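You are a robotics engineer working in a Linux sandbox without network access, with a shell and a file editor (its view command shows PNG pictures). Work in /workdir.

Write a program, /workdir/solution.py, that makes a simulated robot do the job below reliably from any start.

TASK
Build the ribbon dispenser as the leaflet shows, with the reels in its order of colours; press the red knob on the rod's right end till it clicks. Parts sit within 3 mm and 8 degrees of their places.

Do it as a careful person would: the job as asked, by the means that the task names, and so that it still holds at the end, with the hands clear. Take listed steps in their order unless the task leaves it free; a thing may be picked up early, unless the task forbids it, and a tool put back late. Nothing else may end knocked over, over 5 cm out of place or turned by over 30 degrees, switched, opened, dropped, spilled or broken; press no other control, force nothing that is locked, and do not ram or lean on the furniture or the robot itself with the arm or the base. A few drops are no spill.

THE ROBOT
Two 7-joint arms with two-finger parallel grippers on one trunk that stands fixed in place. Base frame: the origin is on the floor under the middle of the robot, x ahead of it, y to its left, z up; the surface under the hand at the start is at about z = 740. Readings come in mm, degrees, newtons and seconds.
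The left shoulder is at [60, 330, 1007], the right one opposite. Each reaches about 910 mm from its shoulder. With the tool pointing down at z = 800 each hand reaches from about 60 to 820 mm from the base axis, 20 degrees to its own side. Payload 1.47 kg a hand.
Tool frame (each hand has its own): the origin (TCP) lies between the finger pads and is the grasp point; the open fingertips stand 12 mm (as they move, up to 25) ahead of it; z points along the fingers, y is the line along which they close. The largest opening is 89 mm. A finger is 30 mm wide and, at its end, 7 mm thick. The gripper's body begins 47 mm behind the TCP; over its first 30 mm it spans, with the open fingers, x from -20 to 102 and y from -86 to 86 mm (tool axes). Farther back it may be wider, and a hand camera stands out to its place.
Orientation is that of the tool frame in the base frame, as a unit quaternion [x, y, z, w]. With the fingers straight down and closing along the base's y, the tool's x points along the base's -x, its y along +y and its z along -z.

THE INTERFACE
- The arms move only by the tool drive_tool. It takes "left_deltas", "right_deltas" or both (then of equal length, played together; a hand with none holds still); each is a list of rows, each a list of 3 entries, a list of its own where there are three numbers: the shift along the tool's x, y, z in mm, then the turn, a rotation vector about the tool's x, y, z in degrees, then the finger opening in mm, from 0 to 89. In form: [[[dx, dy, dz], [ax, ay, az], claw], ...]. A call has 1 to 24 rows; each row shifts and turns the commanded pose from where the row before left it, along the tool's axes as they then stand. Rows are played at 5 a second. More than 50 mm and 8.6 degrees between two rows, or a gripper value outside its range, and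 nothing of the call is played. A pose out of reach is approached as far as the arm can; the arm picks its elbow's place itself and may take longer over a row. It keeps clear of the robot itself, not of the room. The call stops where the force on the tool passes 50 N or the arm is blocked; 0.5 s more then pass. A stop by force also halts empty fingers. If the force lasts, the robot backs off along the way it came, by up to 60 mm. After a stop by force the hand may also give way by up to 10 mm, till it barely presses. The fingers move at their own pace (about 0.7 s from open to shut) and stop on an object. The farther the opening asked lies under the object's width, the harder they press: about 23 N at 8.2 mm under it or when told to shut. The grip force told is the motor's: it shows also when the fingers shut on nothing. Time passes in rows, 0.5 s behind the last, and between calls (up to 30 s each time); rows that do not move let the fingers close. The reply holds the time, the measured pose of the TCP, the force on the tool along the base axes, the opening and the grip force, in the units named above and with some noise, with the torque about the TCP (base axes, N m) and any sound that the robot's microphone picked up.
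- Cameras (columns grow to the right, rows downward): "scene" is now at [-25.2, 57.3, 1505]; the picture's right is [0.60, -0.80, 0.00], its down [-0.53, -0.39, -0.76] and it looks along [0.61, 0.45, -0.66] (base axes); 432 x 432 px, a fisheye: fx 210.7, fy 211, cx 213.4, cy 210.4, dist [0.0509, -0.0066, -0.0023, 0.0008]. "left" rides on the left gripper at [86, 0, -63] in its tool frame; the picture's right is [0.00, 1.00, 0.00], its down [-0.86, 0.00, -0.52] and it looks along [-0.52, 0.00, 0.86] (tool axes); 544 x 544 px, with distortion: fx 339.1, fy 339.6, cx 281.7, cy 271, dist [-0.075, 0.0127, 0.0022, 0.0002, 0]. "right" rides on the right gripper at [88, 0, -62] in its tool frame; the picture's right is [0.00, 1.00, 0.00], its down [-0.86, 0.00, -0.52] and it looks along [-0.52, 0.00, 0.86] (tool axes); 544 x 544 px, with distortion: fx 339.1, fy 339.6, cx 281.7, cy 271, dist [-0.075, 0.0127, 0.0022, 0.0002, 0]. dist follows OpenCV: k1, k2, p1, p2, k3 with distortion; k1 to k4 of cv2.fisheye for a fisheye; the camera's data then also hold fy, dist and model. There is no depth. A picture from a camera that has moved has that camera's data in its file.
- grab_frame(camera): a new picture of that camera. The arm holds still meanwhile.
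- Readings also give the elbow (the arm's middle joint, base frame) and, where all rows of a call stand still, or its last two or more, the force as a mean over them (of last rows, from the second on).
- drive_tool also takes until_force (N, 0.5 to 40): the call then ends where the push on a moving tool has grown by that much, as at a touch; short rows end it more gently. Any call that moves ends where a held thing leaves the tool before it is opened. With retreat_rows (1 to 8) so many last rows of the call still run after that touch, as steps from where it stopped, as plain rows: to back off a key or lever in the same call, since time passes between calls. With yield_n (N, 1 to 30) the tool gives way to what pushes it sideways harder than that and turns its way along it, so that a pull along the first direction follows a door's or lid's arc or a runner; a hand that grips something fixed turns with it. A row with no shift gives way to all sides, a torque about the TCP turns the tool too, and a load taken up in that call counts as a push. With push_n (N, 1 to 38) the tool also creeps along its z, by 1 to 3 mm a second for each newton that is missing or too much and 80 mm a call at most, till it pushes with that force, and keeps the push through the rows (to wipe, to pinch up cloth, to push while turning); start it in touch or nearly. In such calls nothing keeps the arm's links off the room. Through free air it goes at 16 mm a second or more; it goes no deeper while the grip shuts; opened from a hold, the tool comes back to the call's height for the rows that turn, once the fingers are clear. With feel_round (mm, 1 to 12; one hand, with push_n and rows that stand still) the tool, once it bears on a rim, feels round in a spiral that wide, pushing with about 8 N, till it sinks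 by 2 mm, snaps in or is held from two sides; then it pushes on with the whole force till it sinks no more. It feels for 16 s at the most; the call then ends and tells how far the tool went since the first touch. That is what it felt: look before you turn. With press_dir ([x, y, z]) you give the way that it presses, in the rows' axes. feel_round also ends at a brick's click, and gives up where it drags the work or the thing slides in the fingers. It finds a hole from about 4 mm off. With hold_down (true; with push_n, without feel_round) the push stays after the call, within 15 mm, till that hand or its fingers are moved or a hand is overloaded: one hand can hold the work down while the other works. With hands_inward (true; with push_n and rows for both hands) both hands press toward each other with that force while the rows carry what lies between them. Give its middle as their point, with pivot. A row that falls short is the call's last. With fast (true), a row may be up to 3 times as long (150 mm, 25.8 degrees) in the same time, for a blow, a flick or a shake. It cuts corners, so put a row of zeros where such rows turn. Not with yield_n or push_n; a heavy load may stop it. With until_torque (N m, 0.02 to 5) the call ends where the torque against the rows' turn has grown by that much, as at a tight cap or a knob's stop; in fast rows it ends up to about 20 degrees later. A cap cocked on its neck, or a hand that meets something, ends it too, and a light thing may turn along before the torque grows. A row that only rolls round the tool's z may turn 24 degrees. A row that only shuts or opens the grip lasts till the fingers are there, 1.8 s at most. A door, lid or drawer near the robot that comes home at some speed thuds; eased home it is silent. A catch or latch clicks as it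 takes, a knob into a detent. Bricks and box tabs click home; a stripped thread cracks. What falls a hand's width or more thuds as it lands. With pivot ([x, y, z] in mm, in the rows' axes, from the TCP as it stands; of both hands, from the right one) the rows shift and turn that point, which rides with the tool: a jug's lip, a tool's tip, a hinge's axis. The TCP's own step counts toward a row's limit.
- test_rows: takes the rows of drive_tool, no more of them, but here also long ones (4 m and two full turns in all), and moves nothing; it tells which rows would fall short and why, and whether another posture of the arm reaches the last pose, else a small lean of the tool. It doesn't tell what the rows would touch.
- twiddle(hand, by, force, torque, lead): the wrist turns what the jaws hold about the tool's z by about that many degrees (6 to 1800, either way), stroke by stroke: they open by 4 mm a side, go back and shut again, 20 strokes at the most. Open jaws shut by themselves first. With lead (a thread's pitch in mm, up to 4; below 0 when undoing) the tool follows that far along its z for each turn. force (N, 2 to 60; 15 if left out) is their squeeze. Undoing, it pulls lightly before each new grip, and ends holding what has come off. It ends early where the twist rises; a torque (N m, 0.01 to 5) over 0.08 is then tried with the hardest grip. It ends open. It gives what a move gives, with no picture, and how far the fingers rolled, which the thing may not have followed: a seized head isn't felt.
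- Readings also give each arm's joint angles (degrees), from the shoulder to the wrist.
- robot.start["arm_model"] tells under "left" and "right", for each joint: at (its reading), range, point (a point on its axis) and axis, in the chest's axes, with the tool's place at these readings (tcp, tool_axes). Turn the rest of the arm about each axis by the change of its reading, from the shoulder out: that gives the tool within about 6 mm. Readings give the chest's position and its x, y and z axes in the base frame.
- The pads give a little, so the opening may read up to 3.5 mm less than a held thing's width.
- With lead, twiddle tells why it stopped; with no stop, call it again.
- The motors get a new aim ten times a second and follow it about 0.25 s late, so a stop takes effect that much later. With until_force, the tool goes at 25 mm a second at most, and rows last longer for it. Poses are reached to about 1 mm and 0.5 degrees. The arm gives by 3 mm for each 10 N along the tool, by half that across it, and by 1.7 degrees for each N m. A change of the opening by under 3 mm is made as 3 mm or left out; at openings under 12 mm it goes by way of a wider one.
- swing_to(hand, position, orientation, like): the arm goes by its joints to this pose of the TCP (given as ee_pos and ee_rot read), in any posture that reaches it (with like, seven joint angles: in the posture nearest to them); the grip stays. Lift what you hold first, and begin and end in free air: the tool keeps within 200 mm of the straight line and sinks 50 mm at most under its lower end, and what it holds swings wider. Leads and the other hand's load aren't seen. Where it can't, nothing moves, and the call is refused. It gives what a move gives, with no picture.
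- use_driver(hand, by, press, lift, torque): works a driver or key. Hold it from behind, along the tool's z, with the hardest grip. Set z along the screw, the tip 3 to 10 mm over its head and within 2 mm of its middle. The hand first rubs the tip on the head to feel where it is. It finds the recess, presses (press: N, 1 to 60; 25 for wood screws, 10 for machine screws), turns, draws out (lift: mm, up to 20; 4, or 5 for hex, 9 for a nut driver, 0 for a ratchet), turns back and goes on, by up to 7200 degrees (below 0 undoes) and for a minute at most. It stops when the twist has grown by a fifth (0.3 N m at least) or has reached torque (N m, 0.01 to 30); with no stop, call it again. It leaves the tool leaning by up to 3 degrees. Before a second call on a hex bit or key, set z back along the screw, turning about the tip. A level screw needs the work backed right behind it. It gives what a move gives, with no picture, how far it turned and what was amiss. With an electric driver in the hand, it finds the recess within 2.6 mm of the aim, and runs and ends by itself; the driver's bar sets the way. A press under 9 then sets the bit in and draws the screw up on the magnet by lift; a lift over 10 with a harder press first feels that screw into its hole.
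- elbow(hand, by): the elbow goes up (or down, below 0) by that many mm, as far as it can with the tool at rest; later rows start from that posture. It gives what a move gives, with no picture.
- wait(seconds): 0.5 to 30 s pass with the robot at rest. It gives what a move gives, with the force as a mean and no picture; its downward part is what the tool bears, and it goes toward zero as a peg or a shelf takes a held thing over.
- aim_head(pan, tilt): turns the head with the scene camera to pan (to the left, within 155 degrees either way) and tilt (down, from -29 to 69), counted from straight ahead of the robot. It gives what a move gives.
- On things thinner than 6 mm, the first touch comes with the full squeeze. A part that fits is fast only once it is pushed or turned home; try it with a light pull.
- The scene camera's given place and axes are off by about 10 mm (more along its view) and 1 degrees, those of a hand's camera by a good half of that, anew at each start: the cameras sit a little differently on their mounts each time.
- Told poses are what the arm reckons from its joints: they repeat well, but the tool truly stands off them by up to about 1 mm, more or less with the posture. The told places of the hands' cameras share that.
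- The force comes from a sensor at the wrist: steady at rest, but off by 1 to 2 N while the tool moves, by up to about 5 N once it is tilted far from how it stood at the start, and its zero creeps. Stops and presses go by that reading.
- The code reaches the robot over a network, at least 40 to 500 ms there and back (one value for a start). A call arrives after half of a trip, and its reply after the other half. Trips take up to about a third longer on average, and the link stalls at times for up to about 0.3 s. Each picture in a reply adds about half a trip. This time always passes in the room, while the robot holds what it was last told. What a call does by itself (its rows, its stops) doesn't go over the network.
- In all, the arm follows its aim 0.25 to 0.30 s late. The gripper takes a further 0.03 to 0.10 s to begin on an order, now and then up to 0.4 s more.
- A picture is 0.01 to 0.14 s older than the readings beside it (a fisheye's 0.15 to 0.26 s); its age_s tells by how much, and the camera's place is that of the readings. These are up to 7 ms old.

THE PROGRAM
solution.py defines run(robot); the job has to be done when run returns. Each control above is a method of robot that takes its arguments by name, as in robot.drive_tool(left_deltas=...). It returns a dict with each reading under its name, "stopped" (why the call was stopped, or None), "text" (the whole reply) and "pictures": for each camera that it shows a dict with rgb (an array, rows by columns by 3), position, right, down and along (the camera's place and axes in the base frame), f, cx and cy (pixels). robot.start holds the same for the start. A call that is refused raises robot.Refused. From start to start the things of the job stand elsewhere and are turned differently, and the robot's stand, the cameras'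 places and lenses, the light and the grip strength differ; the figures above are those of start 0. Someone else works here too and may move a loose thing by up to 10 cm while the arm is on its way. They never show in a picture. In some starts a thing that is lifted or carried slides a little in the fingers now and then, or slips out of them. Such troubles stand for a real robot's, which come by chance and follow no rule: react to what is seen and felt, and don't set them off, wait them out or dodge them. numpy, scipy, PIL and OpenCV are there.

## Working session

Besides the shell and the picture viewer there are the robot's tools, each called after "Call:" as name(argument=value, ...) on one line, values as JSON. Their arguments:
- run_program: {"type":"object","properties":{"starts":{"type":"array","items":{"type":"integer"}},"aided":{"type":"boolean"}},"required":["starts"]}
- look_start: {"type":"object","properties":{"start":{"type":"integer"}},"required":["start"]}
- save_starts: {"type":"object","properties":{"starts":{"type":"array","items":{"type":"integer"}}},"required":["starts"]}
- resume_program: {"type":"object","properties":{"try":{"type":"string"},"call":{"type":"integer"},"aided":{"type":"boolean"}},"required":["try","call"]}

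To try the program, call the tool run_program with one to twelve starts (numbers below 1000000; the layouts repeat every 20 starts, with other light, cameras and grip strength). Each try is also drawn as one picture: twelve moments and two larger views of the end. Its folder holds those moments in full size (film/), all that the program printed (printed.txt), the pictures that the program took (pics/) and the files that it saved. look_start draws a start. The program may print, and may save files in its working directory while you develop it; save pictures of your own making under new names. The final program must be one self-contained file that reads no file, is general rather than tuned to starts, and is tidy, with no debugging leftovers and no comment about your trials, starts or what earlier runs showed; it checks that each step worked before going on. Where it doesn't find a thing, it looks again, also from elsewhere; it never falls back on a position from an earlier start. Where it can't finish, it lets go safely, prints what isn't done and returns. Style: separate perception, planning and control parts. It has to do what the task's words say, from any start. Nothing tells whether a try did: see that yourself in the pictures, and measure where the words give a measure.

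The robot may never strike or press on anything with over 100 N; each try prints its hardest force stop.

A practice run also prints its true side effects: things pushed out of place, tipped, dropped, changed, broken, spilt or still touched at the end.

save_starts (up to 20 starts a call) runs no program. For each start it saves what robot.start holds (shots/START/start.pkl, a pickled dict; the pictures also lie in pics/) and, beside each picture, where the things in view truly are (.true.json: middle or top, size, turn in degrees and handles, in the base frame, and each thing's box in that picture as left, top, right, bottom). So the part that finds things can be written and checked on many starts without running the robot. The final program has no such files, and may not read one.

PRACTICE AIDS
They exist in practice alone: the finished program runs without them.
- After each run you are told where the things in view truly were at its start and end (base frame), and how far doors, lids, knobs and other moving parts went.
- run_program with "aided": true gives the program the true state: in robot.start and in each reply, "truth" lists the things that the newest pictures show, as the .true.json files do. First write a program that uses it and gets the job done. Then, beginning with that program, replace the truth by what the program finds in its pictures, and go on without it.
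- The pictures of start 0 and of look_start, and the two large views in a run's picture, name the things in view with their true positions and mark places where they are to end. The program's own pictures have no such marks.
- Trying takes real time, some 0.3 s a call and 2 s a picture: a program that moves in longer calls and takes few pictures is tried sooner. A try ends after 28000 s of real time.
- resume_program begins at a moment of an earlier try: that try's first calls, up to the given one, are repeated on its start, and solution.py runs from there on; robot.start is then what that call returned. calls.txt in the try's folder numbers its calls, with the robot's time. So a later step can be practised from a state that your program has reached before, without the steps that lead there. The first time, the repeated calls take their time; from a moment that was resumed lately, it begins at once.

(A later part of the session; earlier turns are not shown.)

Call:
run_program(starts=[0,1,2,3,4,5,6,7,8,9], aided=true)

```text
start 0: the program ran to its end; ended at 18 s after 13 calls; force stops 0; side effects: none; picture: runs/007_start0/film.png
truly, at the start (base frame, mm): dispenser board middle [458.0, 187.0, 750.0], turned 71.0 degrees; end cheek middle [352.0, -89.0, 771.0], turned -5.0 degrees; reel divider middle [316.0, -70.0, 771.0], turned -5.0 degrees; reel divider middle [392.0, -77.0, 771.0], turned -5.0 degrees; reel divider middle [429.0, -80.0, 771.0], turned -5.0 degrees; reel divider middle [505.0, -87.0, 771.0], turned -5.0 degrees; end cheek middle [466.0, -98.0, 771.0], turned -5.0 degrees; ribbon reel middle [527.0, 353.0, 778.0], turned -3.0 degrees; ribbon reel middle [365.0, 363.0, 778.0], turned 177.0 degrees; ribbon reel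 middle [581.0, 350.0, 778.0], turned 176.0 degrees; ribbon reel middle [473.0, 357.0, 778.0], turned 176.0 degrees; ribbon reel middle [419.0, 360.0, 778.0], turned 176.0 degrees; reel rod middle [309.0, 136.0, 764.0], turned -177.0 degrees; guide bar middle [245.0, 130.0, 764.0], turned -177.0 degrees; rod knob middle [277.0, 132.0, 759.0], turned -177.0 degrees; teal mailer front wall middle [273.0, 655.0, 741.0], turned to 0.0 degrees (shut 90.0, open 0.0)
truly, at the end (base frame, mm): dispenser board middle [458.0, 187.0, 750.0], turned 71.0 degrees; end cheek middle [352.0, -89.0, 771.0], turned -5.0 degrees; reel divider middle [316.0, -70.0, 771.0], turned -5.0 degrees; reel divider middle [392.0, -77.0, 771.0], turned -5.0 degrees; reel divider middle [429.0, -80.0, 771.0], turned -5.0 degrees; reel divider middle [505.0, -87.0, 771.0], turned -5.0 degrees; end cheek middle [466.0, -98.0, 771.0], turned -5.0 degrees; ribbon reel middle [527.0, 353.0, 778.0], turned -3.0 degrees; ribbon reel middle [365.0, 363.0, 778.0], turned 177.0 degrees; ribbon reel middle [581.0, 350.0, 778.0], turned 176.0 degrees; ribbon reel middle [473.0, 357.0, 778.0], turned 176.0 degrees; ribbon reel middle [419.0, 360.0, 778.0], turned 176.0 degrees; reel rod middle [309.0, 136.0, 764.0], turned -177.0 degrees; guide bar middle [245.0, 130.0, 764.0], turned -177.0 degrees; rod knob middle [277.0, 132.0, 759.0], turned -177.0 degrees; sewing tray middle [432.0, -210.0, 754.0], turned 0.0 degrees
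truly, parts that move: teal mailer front wall turns from 90 (shut) to 0 (open) degrees: 0 at the start, 0 to 0 on the way, 0 at the end; teal mailer right inner wall turns from 90 (shut) to 0 (open) degrees: -0 at the start, -0 to -0 on the way, -0 at the end
0 10.8 [63.5, -1.7, -50.3, 98.2, 4.5, 95.6, -154.5] [28.8, 5.9, -4.7, 90.1, 6.9, 96.5, -152.8] -152 -149
1 12.8 [59.0, 7.8, -50.8, 95.8, 6.5, 80.4, -157.9] [30.2, 20.0, -2.9, 81.9, 1.6, 79.1, -152.7] -153 -152
2 15.6 [53.8, -18.9, -53.6, 126.7, -0.9, 72.0, -116.9] [36.2, 14.9, 1.5, 98.2, 14.4, 74.9, -122.0] -117 -111
3 18.1 [68.0, 4.5, -38.2, 119.9, 9.8, 59.8, -120.4] [17.9, -10.2, -13.5, 131.6, 14.6, 63.4, -112.2] -112 -98

start 1: the program ran to its end; ended at 10 s after 12 calls; force stops 0; side effects: none; picture: runs/007_start1/film.png
truly, at the start (base frame, mm): dispenser board middle [543.0, 64.0, 750.0], turned -71.0 degrees; end cheek middle [414.0, -155.0, 771.0], turned 6.0 degrees; reel divider middle [375.0, -144.0, 771.0], turned 6.0 degrees; reel divider middle [450.0, -136.0, 771.0], turned 6.0 degrees; reel divider middle [488.0, -131.0, 771.0], turned 6.0 degrees; reel divider middle [563.0, -123.0, 771.0], turned 6.0 degrees; end cheek middle [527.0, -142.0, 771.0], turned 6.0 degrees; ribbon reel middle [571.0, 263.0, 778.0], turned -10.0 degrees; ribbon reel middle [412.0, 292.0, 778.0], turned 170.0 degrees; ribbon reel middle [625.0, 254.0, 778.0], turned 170.0 degrees; ribbon reel middle [518.0, 273.0, 778.0], turned 170.0 degrees; ribbon reel middle [465.0, 282.0, 778.0], turned 170.0 degrees; reel rod middle [417.0, 101.0, 764.0], turned -166.0 degrees; guide bar middle [356.0, 83.0, 764.0], turned -166.0 degrees; rod knob middle [387.0, 90.0, 759.0], turned -166.0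 degrees; reel holder middle [518.0, 273.0, 747.0], turned -10.0 degrees
truly, at the end (base frame, mm): dispenser board middle [543.0, 64.0, 750.0], turned -71.0 degrees; end cheek middle [414.0, -155.0, 771.0], turned 6.0 degrees; reel divider middle [375.0, -144.0, 771.0], turned 6.0 degrees; reel divider middle [450.0, -136.0, 771.0], turned 6.0 degrees; reel divider middle [488.0, -131.0, 771.0], turned 6.0 degrees; reel divider middle [563.0, -123.0, 771.0], turned 6.0 degrees; end cheek middle [527.0, -142.0, 771.0], turned 6.0 degrees; ribbon reel middle [571.0, 263.0, 778.0], turned -10.0 degrees; ribbon reel middle [412.0, 292.0, 778.0], turned 170.0 degrees; ribbon reel middle [625.0, 254.0, 778.0], turned 170.0 degrees; ribbon reel middle [518.0, 273.0, 778.0], turned 170.0 degrees; ribbon reel middle [465.0, 282.0, 778.0], turned 170.0 degrees; reel rod middle [417.0, 101.0, 764.0], turned -166.0 degrees; guide bar middle [356.0, 83.0, 764.0], turned -166.0 degrees; rod knob middle [387.0, 90.0, 759.0], turned -166.0 degrees; rod holder middle [386.0, 90.0, 752.0], turned -76.0 degrees
0 1.8 [83.7, -2.4, -69.9, 97.9, 3.8, 95.7, -154.0] [42.8, 6.2, -19.8, 90.1, 8.3, 96.7, -154.0] -152 -149
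1 4.0 [75.5, 13.6, -71.6, 95.6, 13.6, 81.3, -163.0] [41.9, 21.0, -17.9, 81.4, 7.0, 79.8, -156.3] -153 -152
2 7.1 [64.9, -24.9, -62.1, 126.3, -7.4, 72.7, -111.0] [48.8, 15.3, -13.0, 98.1, 18.0, 75.9, -124.7] -117 -111
3 9.9 [85.8, 5.9, -56.5, 120.4, 12.2, 59.4, -122.1] [37.1, -11.6, -31.7, 131.6, 10.7, 62.7, -109.3] -112 -98

start 2: the program ran to its end; ended at 10 s after 12 calls; force stops 0; side effects: none; picture: runs/007_start2/film.png
truly, at the start (base frame, mm): dispenser board middle [480.0, -6.0, 750.0], turned 52.0 degrees; end cheek middle [293.0, -220.0, 771.0], turned -9.0 degrees; reel divider middle [257.0, -199.0, 771.0], turned -9.0 degrees; reel divider middle [333.0, -211.0, 771.0], turned -9.0 degrees; reel divider middle [370.0, -217.0, 771.0], turned -9.0 degrees; reel divider middle [445.0, -228.0, 771.0], turned -9.0 degrees; end cheek middle [405.0, -237.0, 771.0], turned -9.0 degrees; ribbon reel middle [520.0, 202.0, 778.0], turned -10.0 degrees; ribbon reel middle [360.0, 229.0, 778.0], turned 170.0 degrees; ribbon reel middle [573.0, 193.0, 778.0], turned 170.0 degrees; ribbon reel middle [467.0, 211.0, 778.0], turned 170.0 degrees; ribbon reel middle [414.0, 220.0, 778.0], turned 170.0 degrees; reel rod middle [320.0, 5.0, 764.0], turned -170.0 degrees; guide bar middle [257.0, -9.0, 764.0], turned -170.0 degrees; rod knob middle [289.0, -3.0, 759.0], turned -170.0 degrees; reel holder middle [467.0, 211.0, 747.0], turned -10.0 degrees
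truly, at the end (base frame, mm): dispenser board middle [480.0, -6.0, 750.0], turned 52.0 degrees; end cheek middle [293.0, -220.0, 771.0], turned -9.0 degrees; reel divider middle [257.0, -199.0, 771.0], turned -9.0 degrees; reel divider middle [333.0, -211.0, 771.0], turned -9.0 degrees; reel divider middle [370.0, -217.0, 771.0], turned -9.0 degrees; reel divider middle [445.0, -228.0, 771.0], turned -9.0 degrees; end cheek middle [405.0, -237.0, 771.0], turned -9.0 degrees; ribbon reel middle [520.0, 202.0, 778.0], turned -10.0 degrees; ribbon reel middle [360.0, 229.0, 778.0], turned 170.0 degrees; ribbon reel middle [573.0, 193.0, 778.0], turned 170.0 degrees; ribbon reel middle [467.0, 211.0, 778.0], turned 170.0 degrees; ribbon reel middle [414.0, 220.0, 778.0], turned 170.0 degrees; reel rod middle [320.0, 5.0, 764.0], turned -170.0 degrees; guide bar middle [257.0, -9.0, 764.0], turned -170.0 degrees; reel holder middle [467.0, 211.0, 747.0], turned -10.0 degrees; upright holder middle [351.0, -214.0, 747.0], turned -9.0 degrees
truly, parts that move: teal mailer right inner wall turns from 90 (shut) to 0 (open) degrees: -0 at the start, -0 to -0 on the way, -0 at the end
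0 1.8 [34.5, -1.0, -22.1, 98.1, 5.4, 95.7, -155.7] [84.2, 13.9, -68.7, 89.4, 17.3, 99.0, -161.9] -152 -149
1 3.9 [33.0, 5.5, -22.3, 95.9, 2.5, 79.9, -154.8] [71.1, 32.3, -60.9, 80.3, 28.1, 84.7, -168.8] -153 -152
2 6.8 [25.2, -11.6, -28.3, 126.2, 8.6, 73.0, -125.5] [88.3, 27.5, -62.9, 96.3, 36.9, 84.1, -137.7] -117 -111
3 9.7 [40.5, 3.3, -9.9, 120.4, 6.9, 59.0, -118.2] [116.2, 21.2, -118.5, 129.5, 35.0, 72.4, -129.5] -112 -98

start 3: the program ran to its end; ended at 13 s after 12 calls; force stops 0; side effects: none; picture: runs/007_start3/film.png
truly, at the start (base frame, mm): dispenser board middle [534.0, 140.0, 750.0], turned -179.0 degrees; end cheek middle [406.0, -115.0, 771.0], turned -19.0 degrees; reel divider middle [375.0, -88.0, 771.0], turned -19.0 degrees; reel divider middle [447.0, -113.0, 771.0], turned -19.0 degrees; reel divider middle [483.0, -125.0, 771.0], turned -19.0 degrees; reel divider middle [555.0, -149.0, 771.0], turned -19.0 degrees; end cheek middle [514.0, -151.0, 771.0], turned -19.0 degrees; ribbon reel middle [541.0, 306.0, 778.0], turned 17.0 degrees; ribbon reel middle [386.0, 258.0, 778.0], turned -163.0 degrees; ribbon reel middle [593.0, 322.0, 778.0], turned -163.0 degrees; ribbon reel middle [490.0, 290.0, 778.0], turned -163.0 degrees; ribbon reel middle [438.0, 274.0, 778.0], turned -163.0 degrees; reel rod middle [388.0, 86.0, 764.0], turned 168.0 degrees; guide bar middle [325.0, 97.0, 764.0], turned 168.0 degrees; rod knob middle [356.0, 90.0, 759.0], turned 168.0 degrees; reel holder middle [490.0, 290.0, 747.0], turned 17.0 degrees
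truly, at the end (base frame, mm): dispenser board middle [534.0, 140.0, 750.0], turned -179.0 degrees; end cheek middle [406.0, -115.0, 771.0], turned -19.0 degrees; reel divider middle [375.0, -88.0, 771.0], turned -19.0 degrees; reel divider middle [447.0, -113.0, 771.0], turned -19.0 degrees; reel divider middle [483.0, -125.0, 771.0], turned -19.0 degrees; reel divider middle [555.0, -149.0, 771.0], turned -19.0 degrees; end cheek middle [514.0, -151.0, 771.0], turned -19.0 degrees; ribbon reel middle [541.0, 306.0, 778.0], turned 17.0 degrees; ribbon reel middle [386.0, 258.0, 778.0], turned -163.0 degrees; ribbon reel middle [593.0, 322.0, 778.0], turned -163.0 degrees; ribbon reel middle [490.0, 290.0, 778.0], turned -163.0 degrees; ribbon reel middle [438.0, 274.0, 778.0], turned -163.0 degrees; reel rod middle [388.0, 86.0, 764.0], turned 168.0 degrees; guide bar middle [325.0, 97.0, 764.0], turned 168.0 degrees; rod knob middle [356.0, 90.0, 759.0], turned 168.0 degrees; rod holder middle [356.0, 90.0, 752.0], turned -102.0 degrees
0 1.9 [80.6, -2.9, -66.6, 98.3, 3.5, 95.4, -153.9] [55.3, 6.8, -33.4, 90.2, 9.6, 96.7, -155.3] -152 -149
1 4.9 [74.2, 12.7, -69.5, 95.6, 12.2, 81.2, -162.2] [51.7, 22.5, -30.7, 81.6, 12.0, 80.0, -159.4] -153 -152
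2 8.6 [64.6, -24.9, -61.9, 126.5, -7.3, 72.6, -111.3] [62.3, 16.5, -28.5, 98.1, 22.1, 76.8, -127.8] -117 -111
3 12.2 [84.3, 5.8, -54.8, 120.3, 11.8, 59.4, -121.9] [50.3, -14.2, -44.1, 131.9, 6.7, 61.9, -106.0] -112 -98

start 4: the program ran to its end; ended at 10 s after 12 calls; force stops 0; side effects: none; picture: runs/007_start4/film.png
truly, at the start (base frame, mm): dispenser board middle [490.0, 156.0, 750.0], turned -28.0 degrees; end cheek middle [316.0, -102.0, 771.0], turned 3.0 degrees; reel divider middle [277.0, -90.0, 771.0], turned 3.0 degrees; reel divider middle [353.0, -85.0, 771.0], turned 3.0 degrees; reel divider middle [391.0, -83.0, 771.0], turned 3.0 degrees; reel divider middle [466.0, -79.0, 771.0], turned 3.0 degrees; end cheek middle [429.0, -96.0, 771.0], turned 3.0 degrees; ribbon reel middle [479.0, 335.0, 778.0], turned -17.0 degrees; ribbon reel middle [325.0, 384.0, 778.0], turned 163.0 degrees; ribbon reel middle [531.0, 319.0, 778.0], turned 162.0 degrees; ribbon reel middle [428.0, 351.0, 778.0], turned 163.0 degrees; ribbon reel middle [376.0, 368.0, 778.0], turned 163.0 degrees; reel rod middle [311.0, 121.0, 764.0], turned -170.0 degrees; guide bar middle [248.0, 107.0, 764.0], turned -170.0 degrees; rod knob middle [280.0, 113.0, 759.0], turned -170.0 degrees; upright holder middle [372.0, -84.0, 747.0], turned 3.0 degrees
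truly, at the end (base frame, mm): dispenser board middle [490.0, 156.0, 750.0], turned -28.0 degrees; end cheek middle [316.0, -102.0, 771.0], turned 3.0 degrees; reel divider middle [277.0, -90.0, 771.0], turned 3.0 degrees; reel divider middle [353.0, -85.0, 771.0], turned 3.0 degrees; reel divider middle [391.0, -83.0, 771.0], turned 3.0 degrees; reel divider middle [466.0, -79.0, 771.0], turned 3.0 degrees; end cheek middle [429.0, -96.0, 771.0], turned 3.0 degrees; ribbon reel middle [479.0, 335.0, 778.0], turned -17.0 degrees; ribbon reel middle [325.0, 384.0, 778.0], turned 163.0 degrees; ribbon reel middle [531.0, 319.0, 778.0], turned 162.0 degrees; ribbon reel middle [428.0, 351.0, 778.0], turned 163.0 degrees; ribbon reel middle [376.0, 368.0, 778.0], turned 163.0 degrees; reel rod middle [311.0, 121.0, 764.0], turned -170.0 degrees; guide bar middle [248.0, 107.0, 764.0], turned -170.0 degrees; rod knob middle [280.0, 113.0, 759.0], turned -170.0 degrees; sewing tray middle [432.0, -210.0, 754.0], turned 0.0 degrees
0 1.8 [44.8, -0.9, -32.2, 97.9, 5.2, 95.9, -155.7] [20.4, 5.9, 4.2, 90.2, 6.2, 96.3, -152.2] -152 -149
1 4.0 [42.4, 6.1, -32.4, 95.8, 3.6, 80.1, -155.5] [23.2, 20.4, 5.8, 81.5, -1.3, 79.4, -150.9] -153 -152
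2 7.0 [36.7, -13.5, -38.9, 126.4, 5.8, 72.5, -122.9] [28.7, 15.3, 9.9, 98.1, 12.3, 74.8, -120.8] -117 -111
3 9.8 [50.8, 3.5, -20.4, 120.4, 7.8, 59.0, -118.7] [10.2, -9.8, -6.1, 131.4, 15.9, 63.8, -113.3] -112 -98

start 5: the program ran to its end; ended at 13 s after 12 calls; force stops 0; side effects: none; picture: runs/007_start5/film.png
truly, at the start (base frame, mm): dispenser board middle [496.0, 69.0, 750.0], turned 84.0 degrees; end cheek middle [400.0, -172.0, 771.0], turned -6.0 degrees; reel divider middle [364.0, -153.0, 771.0], turned -6.0 degrees; reel divider middle [440.0, -161.0, 771.0], turned -6.0 degrees; reel divider middle [478.0, -166.0, 771.0], turned -6.0 degrees; reel divider middle [553.0, -174.0, 771.0], turned -6.0 degrees; end cheek middle [514.0, -185.0, 771.0], turned -6.0 degrees; ribbon reel middle [508.0, 214.0, 778.0], turned -4.0 degrees; ribbon reel middle [347.0, 226.0, 778.0], turned 176.0 degrees; ribbon reel middle [562.0, 210.0, 778.0], turned 176.0 degrees; ribbon reel middle [455.0, 218.0, 778.0], turned 176.0 degrees; ribbon reel middle [401.0, 222.0, 778.0], turned 176.0 degrees; reel rod middle [381.0, 17.0, 764.0], turned -170.0 degrees; guide bar middle [319.0, 2.0, 764.0], turned -170.0 degrees; rod knob middle [350.0, 8.0, 759.0], turned -169.0 degrees; reel holder middle [455.0, 218.0, 747.0], turned -4.0 degrees
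truly, at the end (base frame, mm): dispenser board middle [496.0, 69.0, 750.0], turned 84.0 degrees; end cheek middle [400.0, -172.0, 771.0], turned -6.0 degrees; reel divider middle [364.0, -153.0, 771.0], turned -6.0 degrees; reel divider middle [440.0, -161.0, 771.0], turned -6.0 degrees; reel divider middle [478.0, -166.0, 771.0], turned -6.0 degrees; reel divider middle [553.0, -174.0, 771.0], turned -6.0 degrees; end cheek middle [514.0, -185.0, 771.0], turned -6.0 degrees; ribbon reel middle [508.0, 214.0, 778.0], turned -4.0 degrees; ribbon reel middle [347.0, 226.0, 778.0], turned 176.0 degrees; ribbon reel middle [562.0, 210.0, 778.0], turned 176.0 degrees; ribbon reel middle [455.0, 218.0, 778.0], turned 176.0 degrees; ribbon reel middle [401.0, 222.0, 778.0], turned 176.0 degrees; reel rod middle [381.0, 17.0, 764.0], turned -170.0 degrees; guide bar middle [319.0, 2.0, 764.0], turned -170.0 degrees; rod knob middle [350.0, 8.0, 759.0], turned -169.0 degrees; sewing tray middle [482.0, -310.0, 754.0], turned 0.0 degrees
truly, parts that move: teal mailer right inner wall turns from 90 (shut) to 0 (open) degrees: -0 at the start, -0 to -0 on the way, -0 at the end
0 1.9 [33.4, -1.2, -20.9, 98.3, 5.5, 95.5, -155.7] [81.2, 12.0, -64.2, 89.7, 15.5, 98.3, -160.4] -152 -149
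1 4.9 [32.3, 5.5, -21.6, 95.8, 2.5, 80.2, -154.9] [70.3, 31.1, -58.8, 80.7, 26.5, 83.9, -168.1] -153 -152
2 8.6 [24.2, -11.9, -27.3, 126.5, 8.5, 72.7, -125.4] [86.8, 25.8, -60.3, 96.8, 35.2, 82.8, -136.4] -117 -111
3 12.2 [39.3, 3.3, -8.7, 120.4, 7.0, 58.9, -118.2] [72.8, -24.9, -63.5, 132.3, -7.0, 61.6, -94.3] -112 -98

start 6: the program ran to its end; ended at 10 s after 12 calls; force stops 0; side effects: none; picture: runs/007_start6/film.png
truly, at the start (base frame, mm): dispenser board middle [645.0, 24.0, 750.0], turned -74.0 degrees; end cheek middle [475.0, -171.0, 771.0], turned -15.0 degrees; reel divider middle [442.0, -147.0, 771.0], turned -15.0 degrees; reel divider middle [515.0, -166.0, 771.0], turned -15.0 degrees; reel divider middle [552.0, -176.0, 771.0], turned -15.0 degrees; reel divider middle [625.0, -196.0, 771.0], turned -15.0 degrees; end cheek middle [585.0, -201.0, 771.0], turned -15.0 degrees; ribbon reel middle [616.0, 226.0, 778.0], turned 0.0 degrees; ribbon reel middle [454.0, 227.0, 778.0], turned 180.0 degrees; ribbon reel middle [670.0, 226.0, 778.0], turned 180.0 degrees; ribbon reel middle [562.0, 226.0, 778.0], turned 180.0 degrees; ribbon reel middle [508.0, 227.0, 778.0], turned 180.0 degrees; reel rod middle [526.0, 56.0, 764.0], turned -172.0 degrees; guide bar middle [463.0, 44.0, 764.0], turned -172.0 degrees; rod knob middle [495.0, 48.0, 759.0], turned -172.0 degrees; upright holder middle [534.0, -171.0, 747.0], turned -15.0 degrees
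truly, at the end (base frame, mm): dispenser board middle [645.0, 24.0, 750.0], turned -74.0 degrees; end cheek middle [475.0, -171.0, 771.0], turned -15.0 degrees; reel divider middle [442.0, -147.0, 771.0], turned -15.0 degrees; reel divider middle [515.0, -166.0, 771.0], turned -15.0 degrees; reel divider middle [552.0, -176.0, 771.0], turned -15.0 degrees; reel divider middle [625.0, -196.0, 771.0], turned -15.0 degrees; end cheek middle [585.0, -201.0, 771.0], turned -15.0 degrees; ribbon reel middle [616.0, 226.0, 778.0], turned 0.0 degrees; ribbon reel middle [454.0, 227.0, 778.0], turned 180.0 degrees; ribbon reel middle [670.0, 226.0, 778.0], turned 180.0 degrees; ribbon reel middle [562.0, 226.0, 778.0], turned 180.0 degrees; ribbon reel middle [508.0, 227.0, 778.0], turned 180.0 degrees; reel rod middle [526.0, 56.0, 764.0], turned -172.0 degrees; guide bar middle [463.0, 44.0, 764.0], turned -172.0 degrees; rod knob middle [495.0, 48.0, 759.0], turned -172.0 degrees; rod holder middle [494.0, 48.0, 752.0], turned -82.0 degrees
0 1.9 [33.5, -1.2, -21.0, 98.2, 5.4, 95.7, -155.6] [137.8, -20.7, -99.3, 89.8, -10.8, 97.3, -137.6] -152 -149
1 4.1 [31.9, 5.5, -21.2, 95.8, 2.5, 80.0, -154.5] [161.9, -34.9, -113.6, 80.5, -31.0, 85.4, -133.1] -153 -152
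2 7.1 [23.9, -11.7, -27.0, 126.3, 8.7, 73.0, -125.3] [161.6, -31.3, -110.7, 98.4, -14.0, 74.8, -101.8] -117 -111
3 9.9 [39.0, 3.3, -8.4, 120.4, 6.9, 58.9, -118.1] [75.6, -26.7, -65.6, 131.8, -9.3, 62.4, -92.5] -112 -98

start 7: the program ran to its end; ended at 12 s after 12 calls; force stops 0; side effects: none; picture: runs/007_start7/film.png
truly, at the start (base frame, mm): dispenser board middle [470.0, -11.0, 750.0], turned 60.0 degrees; end cheek middle [320.0, -192.0, 771.0], turned -6.0 degrees; reel divider middle [284.0, -173.0, 771.0], turned -6.0 degrees; reel divider middle [360.0, -180.0, 771.0], turned -6.0 degrees; reel divider middle [398.0, -184.0, 771.0], turned -6.0 degrees; reel divider middle [473.0, -192.0, 771.0], turned -6.0 degrees; end cheek middle [434.0, -203.0, 771.0], turned -6.0 degrees; ribbon reel middle [431.0, 149.0, 778.0], turned -4.0 degrees; ribbon reel middle [269.0, 161.0, 778.0], turned 176.0 degrees; ribbon reel middle [485.0, 145.0, 778.0], turned 176.0 degrees; ribbon reel middle [377.0, 153.0, 778.0], turned 176.0 degrees; ribbon reel middle [323.0, 157.0, 778.0], turned 176.0 degrees; reel rod middle [332.0, 0.0, 764.0], turned -178.0 degrees; guide bar middle [268.0, -5.0, 764.0], turned -178.0 degrees; rod knob middle [300.0, -4.0, 759.0], turned -178.0 degrees; reel holder middle [377.0, 153.0, 747.0], turned -4.0 degrees
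truly, at the end (base frame, mm): dispenser board middle [470.0, -11.0, 750.0], turned 60.0 degrees; end cheek middle [320.0, -192.0, 771.0], turned -6.0 degrees; reel divider middle [284.0, -173.0, 771.0], turned -6.0 degrees; reel divider middle [360.0, -180.0, 771.0], turned -6.0 degrees; reel divider middle [398.0, -184.0, 771.0], turned -6.0 degrees; reel divider middle [473.0, -192.0, 771.0], turned -6.0 degrees; end cheek middle [434.0, -203.0, 771.0], turned -6.0 degrees; ribbon reel middle [431.0, 149.0, 778.0], turned -4.0 degrees; ribbon reel middle [269.0, 161.0, 778.0], turned 176.0 degrees; ribbon reel middle [485.0, 145.0, 778.0], turned 176.0 degrees; ribbon reel middle [377.0, 153.0, 778.0], turned 176.0 degrees; ribbon reel middle [323.0, 157.0, 778.0], turned 176.0 degrees; reel rod middle [332.0, 0.0, 764.0], turned -178.0 degrees; guide bar middle [268.0, -5.0, 764.0], turned -178.0 degrees; reel holder middle [377.0, 153.0, 747.0], turned -4.0 degrees; upright holder middle [379.0, -182.0, 747.0], turned -6.0 degrees
truly, parts that move: teal mailer right inner wall turns from 90 (shut) to 0 (open) degrees: -0 at the start, -0 to -0 on the way, -0 at the end; teal mailer right back ear turns from 90 (shut) to 0 (open) degrees: 0 at the start, 0 to 0 on the way, 0 at the end
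0 2.1 [43.4, -1.2, -30.7, 98.1, 5.2, 95.8, -155.2] [-44.1, 30.4, 90.3, 89.6, -19.7, 99.4, -130.2] -152 -149
1 4.7 [41.0, 5.8, -30.9, 96.0, 3.5, 80.0, -155.6] [-20.1, 39.2, 72.4, 79.6, -36.3, 88.1, -130.2] -153 -152
2 8.2 [35.4, -13.4, -37.5, 126.5, 5.7, 72.4, -122.9] [-21.4, 37.0, 75.9, 98.0, -20.8, 76.6, -96.8] -117 -111
3 11.4 [49.8, 3.8, -19.4, 120.0, 7.6, 59.5, -118.6] [-96.9, 36.0, 109.8, 131.3, -19.5, 64.7, -84.0] -112 -98

start 8: the program ran to its end; ended at 10 s after 12 calls; force stops 0; side effects: none; picture: runs/007_start8/film.png
truly, at the start (base frame, mm): dispenser board middle [539.0, -49.0, 750.0], turned -99.0 degrees; end cheek middle [440.0, -252.0, 771.0], turned -11.0 degrees; reel divider middle [406.0, -230.0, 771.0], turned -11.0 degrees; reel divider middle [480.0, -245.0, 771.0], turned -11.0 degrees; reel divider middle [518.0, -252.0, 771.0], turned -11.0 degrees; reel divider middle [592.0, -267.0, 771.0], turned -11.0 degrees; end cheek middle [552.0, -275.0, 771.0], turned -11.0 degrees; ribbon reel middle [529.0, 128.0, 778.0], turned -10.0 degrees; ribbon reel middle [369.0, 156.0, 778.0], turned 170.0 degrees; ribbon reel middle [582.0, 119.0, 778.0], turned 170.0 degrees; ribbon reel middle [476.0, 137.0, 778.0], turned 170.0 degrees; ribbon reel middle [423.0, 146.0, 778.0], turned 170.0 degrees; reel rod middle [372.0, -47.0, 764.0], turned 178.0 degrees; guide bar middle [308.0, -48.0, 764.0], turned 178.0 degrees; rod knob middle [340.0, -49.0, 759.0], turned 178.0 degrees; upright holder middle [499.0, -249.0, 747.0], turned -11.0 degrees
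truly, at the end (base frame, mm): dispenser board middle [539.0, -49.0, 750.0], turned -99.0 degrees; end cheek middle [440.0, -252.0, 771.0], turned -11.0 degrees; reel divider middle [406.0, -230.0, 771.0], turned -11.0 degrees; reel divider middle [480.0, -245.0, 771.0], turned -11.0 degrees; reel divider middle [518.0, -252.0, 771.0], turned -11.0 degrees; reel divider middle [592.0, -267.0, 771.0], turned -11.0 degrees; end cheek middle [552.0, -275.0, 771.0], turned -11.0 degrees; ribbon reel middle [529.0, 128.0, 778.0], turned -10.0 degrees; ribbon reel middle [369.0, 156.0, 778.0], turned 170.0 degrees; ribbon reel middle [582.0, 119.0, 778.0], turned 170.0 degrees; ribbon reel middle [476.0, 137.0, 778.0], turned 170.0 degrees; ribbon reel middle [423.0, 146.0, 778.0], turned 170.0 degrees; reel rod middle [372.0, -47.0, 764.0], turned 178.0 degrees; guide bar middle [308.0, -48.0, 764.0], turned 178.0 degrees; rod knob middle [340.0, -49.0, 759.0], turned 178.0 degrees; reel holder middle [476.0, 137.0, 747.0], turned -10.0 degrees
truly, parts that move: teal mailer right wall top turns from 90 (shut) to 0 (open) degrees: -0 at the start, -0 to -0 on the way, -0 at the end; teal mailer right inner wall turns from 90 (shut) to 0 (open) degrees: -0 at the start, -0 to -0 on the way, -0 at the end
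0 1.8 [31.8, -1.1, -19.4, 98.1, 5.3, 95.8, -155.5] [86.0, 14.5, -71.0, 89.6, 17.9, 98.9, -162.5] -152 -149
1 3.9 [30.7, 5.4, -19.8, 95.9, 2.1, 80.0, -154.5] [72.1, 32.6, -62.2, 80.7, 28.8, 84.5, -169.4] -153 -152
2 6.8 [22.8, -11.6, -26.0, 126.3, 8.7, 73.0, -125.6] [90.2, 28.6, -65.6, 96.6, 38.3, 84.4, -138.6] -117 -111
3 9.6 [38.1, 3.2, -7.6, 120.5, 7.0, 58.9, -118.3] [115.1, 22.4, -117.8, 129.7, 36.1, 72.9, -130.3] -112 -98

start 9: the program ran to its end; ended at 12 s after 12 calls; force stops 0; side effects: none; picture: runs/007_start9/film.png
truly, at the start (base frame, mm): dispenser board middle [479.0, 35.0, 750.0], turned 161.0 degrees; end cheek middle [414.0, -195.0, 771.0], turned -5.0 degrees; reel divider middle [377.0, -177.0, 771.0], turned -5.0 degrees; reel divider middle [453.0, -184.0, 771.0], turned -5.0 degrees; reel divider middle [491.0, -187.0, 771.0], turned -5.0 degrees; reel divider middle [567.0, -194.0, 771.0], turned -5.0 degrees; end cheek middle [527.0, -205.0, 771.0], turned -5.0 degrees; ribbon reel middle [455.0, 178.0, 778.0], turned -14.0 degrees; ribbon reel middle [297.0, 217.0, 778.0], turned 166.0 degrees; ribbon reel middle [507.0, 164.0, 778.0], turned 166.0 degrees; ribbon reel middle [402.0, 191.0, 778.0], turned 166.0 degrees; ribbon reel middle [350.0, 204.0, 778.0], turned 166.0 degrees; reel rod middle [328.0, -25.0, 764.0], turned -168.0 degrees; guide bar middle [266.0, -41.0, 764.0], turned -168.0 degrees; rod knob middle [297.0, -34.0, 759.0], turned -168.0 degrees; reel holder middle [402.0, 191.0, 747.0], turned -14.0 degrees
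truly, at the end (base frame, mm): dispenser board middle [479.0, 35.0, 750.0], turned 161.0 degrees; end cheek middle [414.0, -195.0, 771.0], turned -5.0 degrees; reel divider middle [377.0, -177.0, 771.0], turned -5.0 degrees; reel divider middle [453.0, -184.0, 771.0], turned -5.0 degrees; reel divider middle [491.0, -187.0, 771.0], turned -5.0 degrees; reel divider middle [567.0, -194.0, 771.0], turned -5.0 degrees; end cheek middle [527.0, -205.0, 771.0], turned -5.0 degrees; ribbon reel middle [455.0, 178.0, 778.0], turned -14.0 degrees; ribbon reel middle [297.0, 217.0, 778.0], turned 166.0 degrees; ribbon reel middle [507.0, 164.0, 778.0], turned 166.0 degrees; ribbon reel middle [402.0, 191.0, 778.0], turned 166.0 degrees; ribbon reel middle [350.0, 204.0, 778.0], turned 166.0 degrees; reel rod middle [328.0, -25.0, 764.0], turned -168.0 degrees; guide bar middle [266.0, -41.0, 764.0], turned -168.0 degrees; upright holder middle [472.0, -185.0, 747.0], turned -5.0 degrees; reel holder middle [402.0, 191.0, 747.0], turned -14.0 degrees
truly, parts that move: teal mailer right inner wall turns from 90 (shut) to 0 (open) degrees: -0 at the start, -0 to -0 on the way, -0 at the end; teal mailer right back ear turns from 90 (shut) to 0 (open) degrees: 0 at the start, 0 to 0 on the way, 0 at the end
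0 1.9 [111.1, -30.5, -77.7, 97.5, -19.5, 99.1, -132.0] [138.4, -19.6, -100.5, 89.9, -10.2, 97.1, -138.2] -152 -149
1 4.5 [121.7, -29.8, -90.4, 94.4, -29.1, 86.8, -131.8] [162.3, -34.7, -114.4, 80.3, -30.5, 85.4, -133.5] -153 -152
2 7.9 [75.7, -36.3, -68.2, 125.7, -18.5, 75.4, -101.2] [161.7, -31.4, -110.7, 98.3, -14.2, 74.9, -101.8] -117 -111
3 11.1 [134.1, -17.6, -98.5, 120.2, -13.6, 59.8, -102.7] [75.0, -26.0, -65.2, 131.7, -8.2, 62.3, -93.5] -112 -98
```

```bash
cd /workdir; ls; ls dev src runs; cat src/a_geometry.py; cat dev/ctl0.py
```

```text
dev
pics
runs
shots
solution.py
src
start0
dev:
ba.py
base.py
cal1_0.pkl
cal1_1.pkl
cal2_1.pkl
cal_left.pkl
cal_right.pkl
cam.py
ctl0.py
fit0.py
fit1.py
fit2.py
fit3.py
fitcore.py
mont.py

runs:
002_start0
003_start0
004_start3
005_start1
006_start1
007_start0
007_start1
007_start2
007_start3
007_start4
007_start5
007_start6
007_start7
007_start8
007_start9

src:
a_geometry.py
"""Builds the ribbon dispenser with two arms.

Parts: geometry, models, perception, planning, control, and the job itself.
Lengths are in mm, angles in degrees, poses are 4 x 4 matrices in the base frame.
"""
import itertools

import cv2
import numpy as np
from scipy.spatial.transform import Rotation

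# ---------------------------------------------------------------------------
# Geometry
# ---------------------------------------------------------------------------

UP = np.array([0.0, 0.0, 1.0])


def shift(x=0.0, y=0.0, z=0.0):
    pose = np.eye(4)
    pose[:3, 3] = x, y, z
    return pose


def turn(x=0.0, y=0.0, z=0.0):
    """The turn by a rotation vector."""
    pose = np.eye(4)
    pose[:3, :3] = Rotation.from_rotvec([x, y, z], degrees=True).as_matrix()
    return pose


def twist(six):
    return shift(*six[:3]) @ turn(*six[3:6])


def untwist(pose):
    return np.r_[pose[:3, 3], Rotation.from_matrix(pose[:3, :3]).as_rotvec(degrees=True)]


def frame(origin, x, z):
    """The pose with this z axis and an x axis as near to the given one as can be."""
    z = unit(z)
    y = unit(np.cross(z, x))
    pose = shift(*origin)
    pose[:3, :3] = np.column_stack([np.cross(y, z), y, z])
    return pose


def inverse(pose):
    out = np.eye(4)
    out[:3, :3] = pose[:3, :3].T
    out[:3, 3] = -pose[:3, :3].T @ pose[:3, 3]
    return out


def carry(pose, points):
    return np.asarray(points, float) @ pose[:3, :3].T + pose[:3, 3]


def unit(vector):
    vector = np.asarray(vector, float)
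    return vector / np.maximum(np.linalg.norm(vector, axis=-1, keepdims=True), 1e-12)


def wrap(angle):
    return (angle + 180.0) % 360.0 - 180.0


def yaw_of(pose):
    return float(np.degrees(np.arctan2(pose[1, 0], pose[0, 0])))


def angle_between(a, b):
    return float(np.degrees(np.arccos(np.clip(unit(a) @ unit(b), -1.0, 1.0))))


def apart(a, b):
    """Distance and angle between two poses."""
    six = untwist(inverse(a) @ b)
    return float(np.linalg.norm(six[:3])), float(np.linalg.norm(six[3:]))


def blend(a, b, share):
    """The pose that lies this share of the way from a to b."""
    return a @ twist(share * untwist(inverse(a) @ b))

HANDS = ("left", "right")
SHOULDER = {"left": np.array([60.0, 330.0, 1007.0]), "right": np.array([60.0, -330.0, 1007.0])}
SIDE = {"left": 1.0, "right": -1.0}
OPEN = 89.0
FINGERS_DOWN = turn(y=180)
CAMERA_MOUNT = frame([86.5, 0.0, -62.8], [0, 1, 0], [-0.5165, 0.0, 0.8563])
def heading(tool):
    x, y, z, w = Rotation.from_matrix(tool[:3, :3] @ FINGERS_DOWN[:3, :3]).as_quat()
    return wrap(2 * np.degrees(np.arctan2(z, w)))
def bearing(hand, point):
    offset = point - SHOULDER[hand]
    return np.degrees(np.arctan2(offset[1], offset[0]))
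def winding(hand, tool):
    return (SIDE[hand] * (heading(tool) - bearing(hand, tool[:3, 3]))) % 360.0
def looking_at(point, distance, yaw, pitch):
    tool = turn(z=yaw) @ turn(y=31.1 - pitch) @ FINGERS_DOWN
    camera = tool @ CAMERA_MOUNT
    return shift(*(np.asarray(point) - distance * camera[:3, 2] - camera[:3, 3])) @ tool
class Arms:
    def __init__(s, robot):
        s.robot=robot; s.reading=robot.start; s.aim={h:s.pose(h) for h in HANDS}; s.opening={h:OPEN for h in HANDS}
    def pose(s,h):
        T=shift(*s.reading[h+'_ee_pos']); T[:3,:3]=Rotation.from_quat(s.reading[h+'_ee_rot']).as_matrix(); return T
    def wound(s,h):
        w=winding(h,s.aim[h]); j=s.reading[h+'_joint angles'][6]+180
        return w+360*np.round((j-w)/360)
    def track(s,h,goals,step=40,astep=8):
        a=s.aim[h]; w=s.wound(h); out=[]
        for b in goals:
            w2=winding(h,b)
            if abs(wrap(w2-w))<20: w2=w+wrap(w2-w)
            spin=SIDE[h]*(w2-w)+bearing(h,b[:3,3])-bearing(h,a[:3,3]); ya=heading(a)
            la=turn(z=-ya)@shift(*-a[:3,3])@a; lb=turn(z=-ya-spin)@shift(*-b[:3,3])@b
            n=max(1,int(np.ceil(max(np.linalg.norm(b[:3,3]-a[:3,3])/step,(abs(spin)+apart(la,lb)[1])/astep))))
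            for i in range(1,n+1): f=i/n; out.append(shift(*(a[:3,3]*(1-f)+b[:3,3]*f))@turn(z=ya+spin*f)@blend(la,lb,f))
            a=b; w=w2
        return out
    def play(s,tracks,still=0,**kw):
        n=max(map(len,tracks.values()))+still; rows={}
        for h,t in tracks.items():
            t=[s.aim[h]]+t; t=t+[t[-1]]*(n+1-len(t)); d=[untwist(inverse(a)@b) for a,b in zip(t,t[1:])]
            rows[h]=[[x[:3].tolist(),x[3:].tolist(),float(s.opening[h])] for x in d]; s.aim[h]=t[-1]
        for i in range(0,n,24):
            s.reading=s.robot.drive_tool(**{h+'_deltas':r[i:i+24] for h,r in rows.items()},**kw)
            if s.reading['stopped']: print('stopped',s.reading['stopped']); break
        for h in tracks:
            d,a=apart(s.aim[h],s.pose(h))
            if s.reading['stopped'] or d>3 or a>2: print('off',h,d,a); s.aim[h]=s.pose(h)
    def go(s,still=0,step=40,astep=8,opts={},**goals): s.play({h:s.track(h,g if isinstance(g,list) else [g],step,astep) for h,g in goals.items()},still,**opts)
    def pic(s,h,name):
        import pickle
        g=s.robot.grab_frame(camera=h)
        pickle.dump(dict(pic=g['pictures'][h],hand=h,truth=g.get('truth'),reply={k:v for k,v in s.reading.items() if k!='pictures'}),open(name+'.pkl','wb'))
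```

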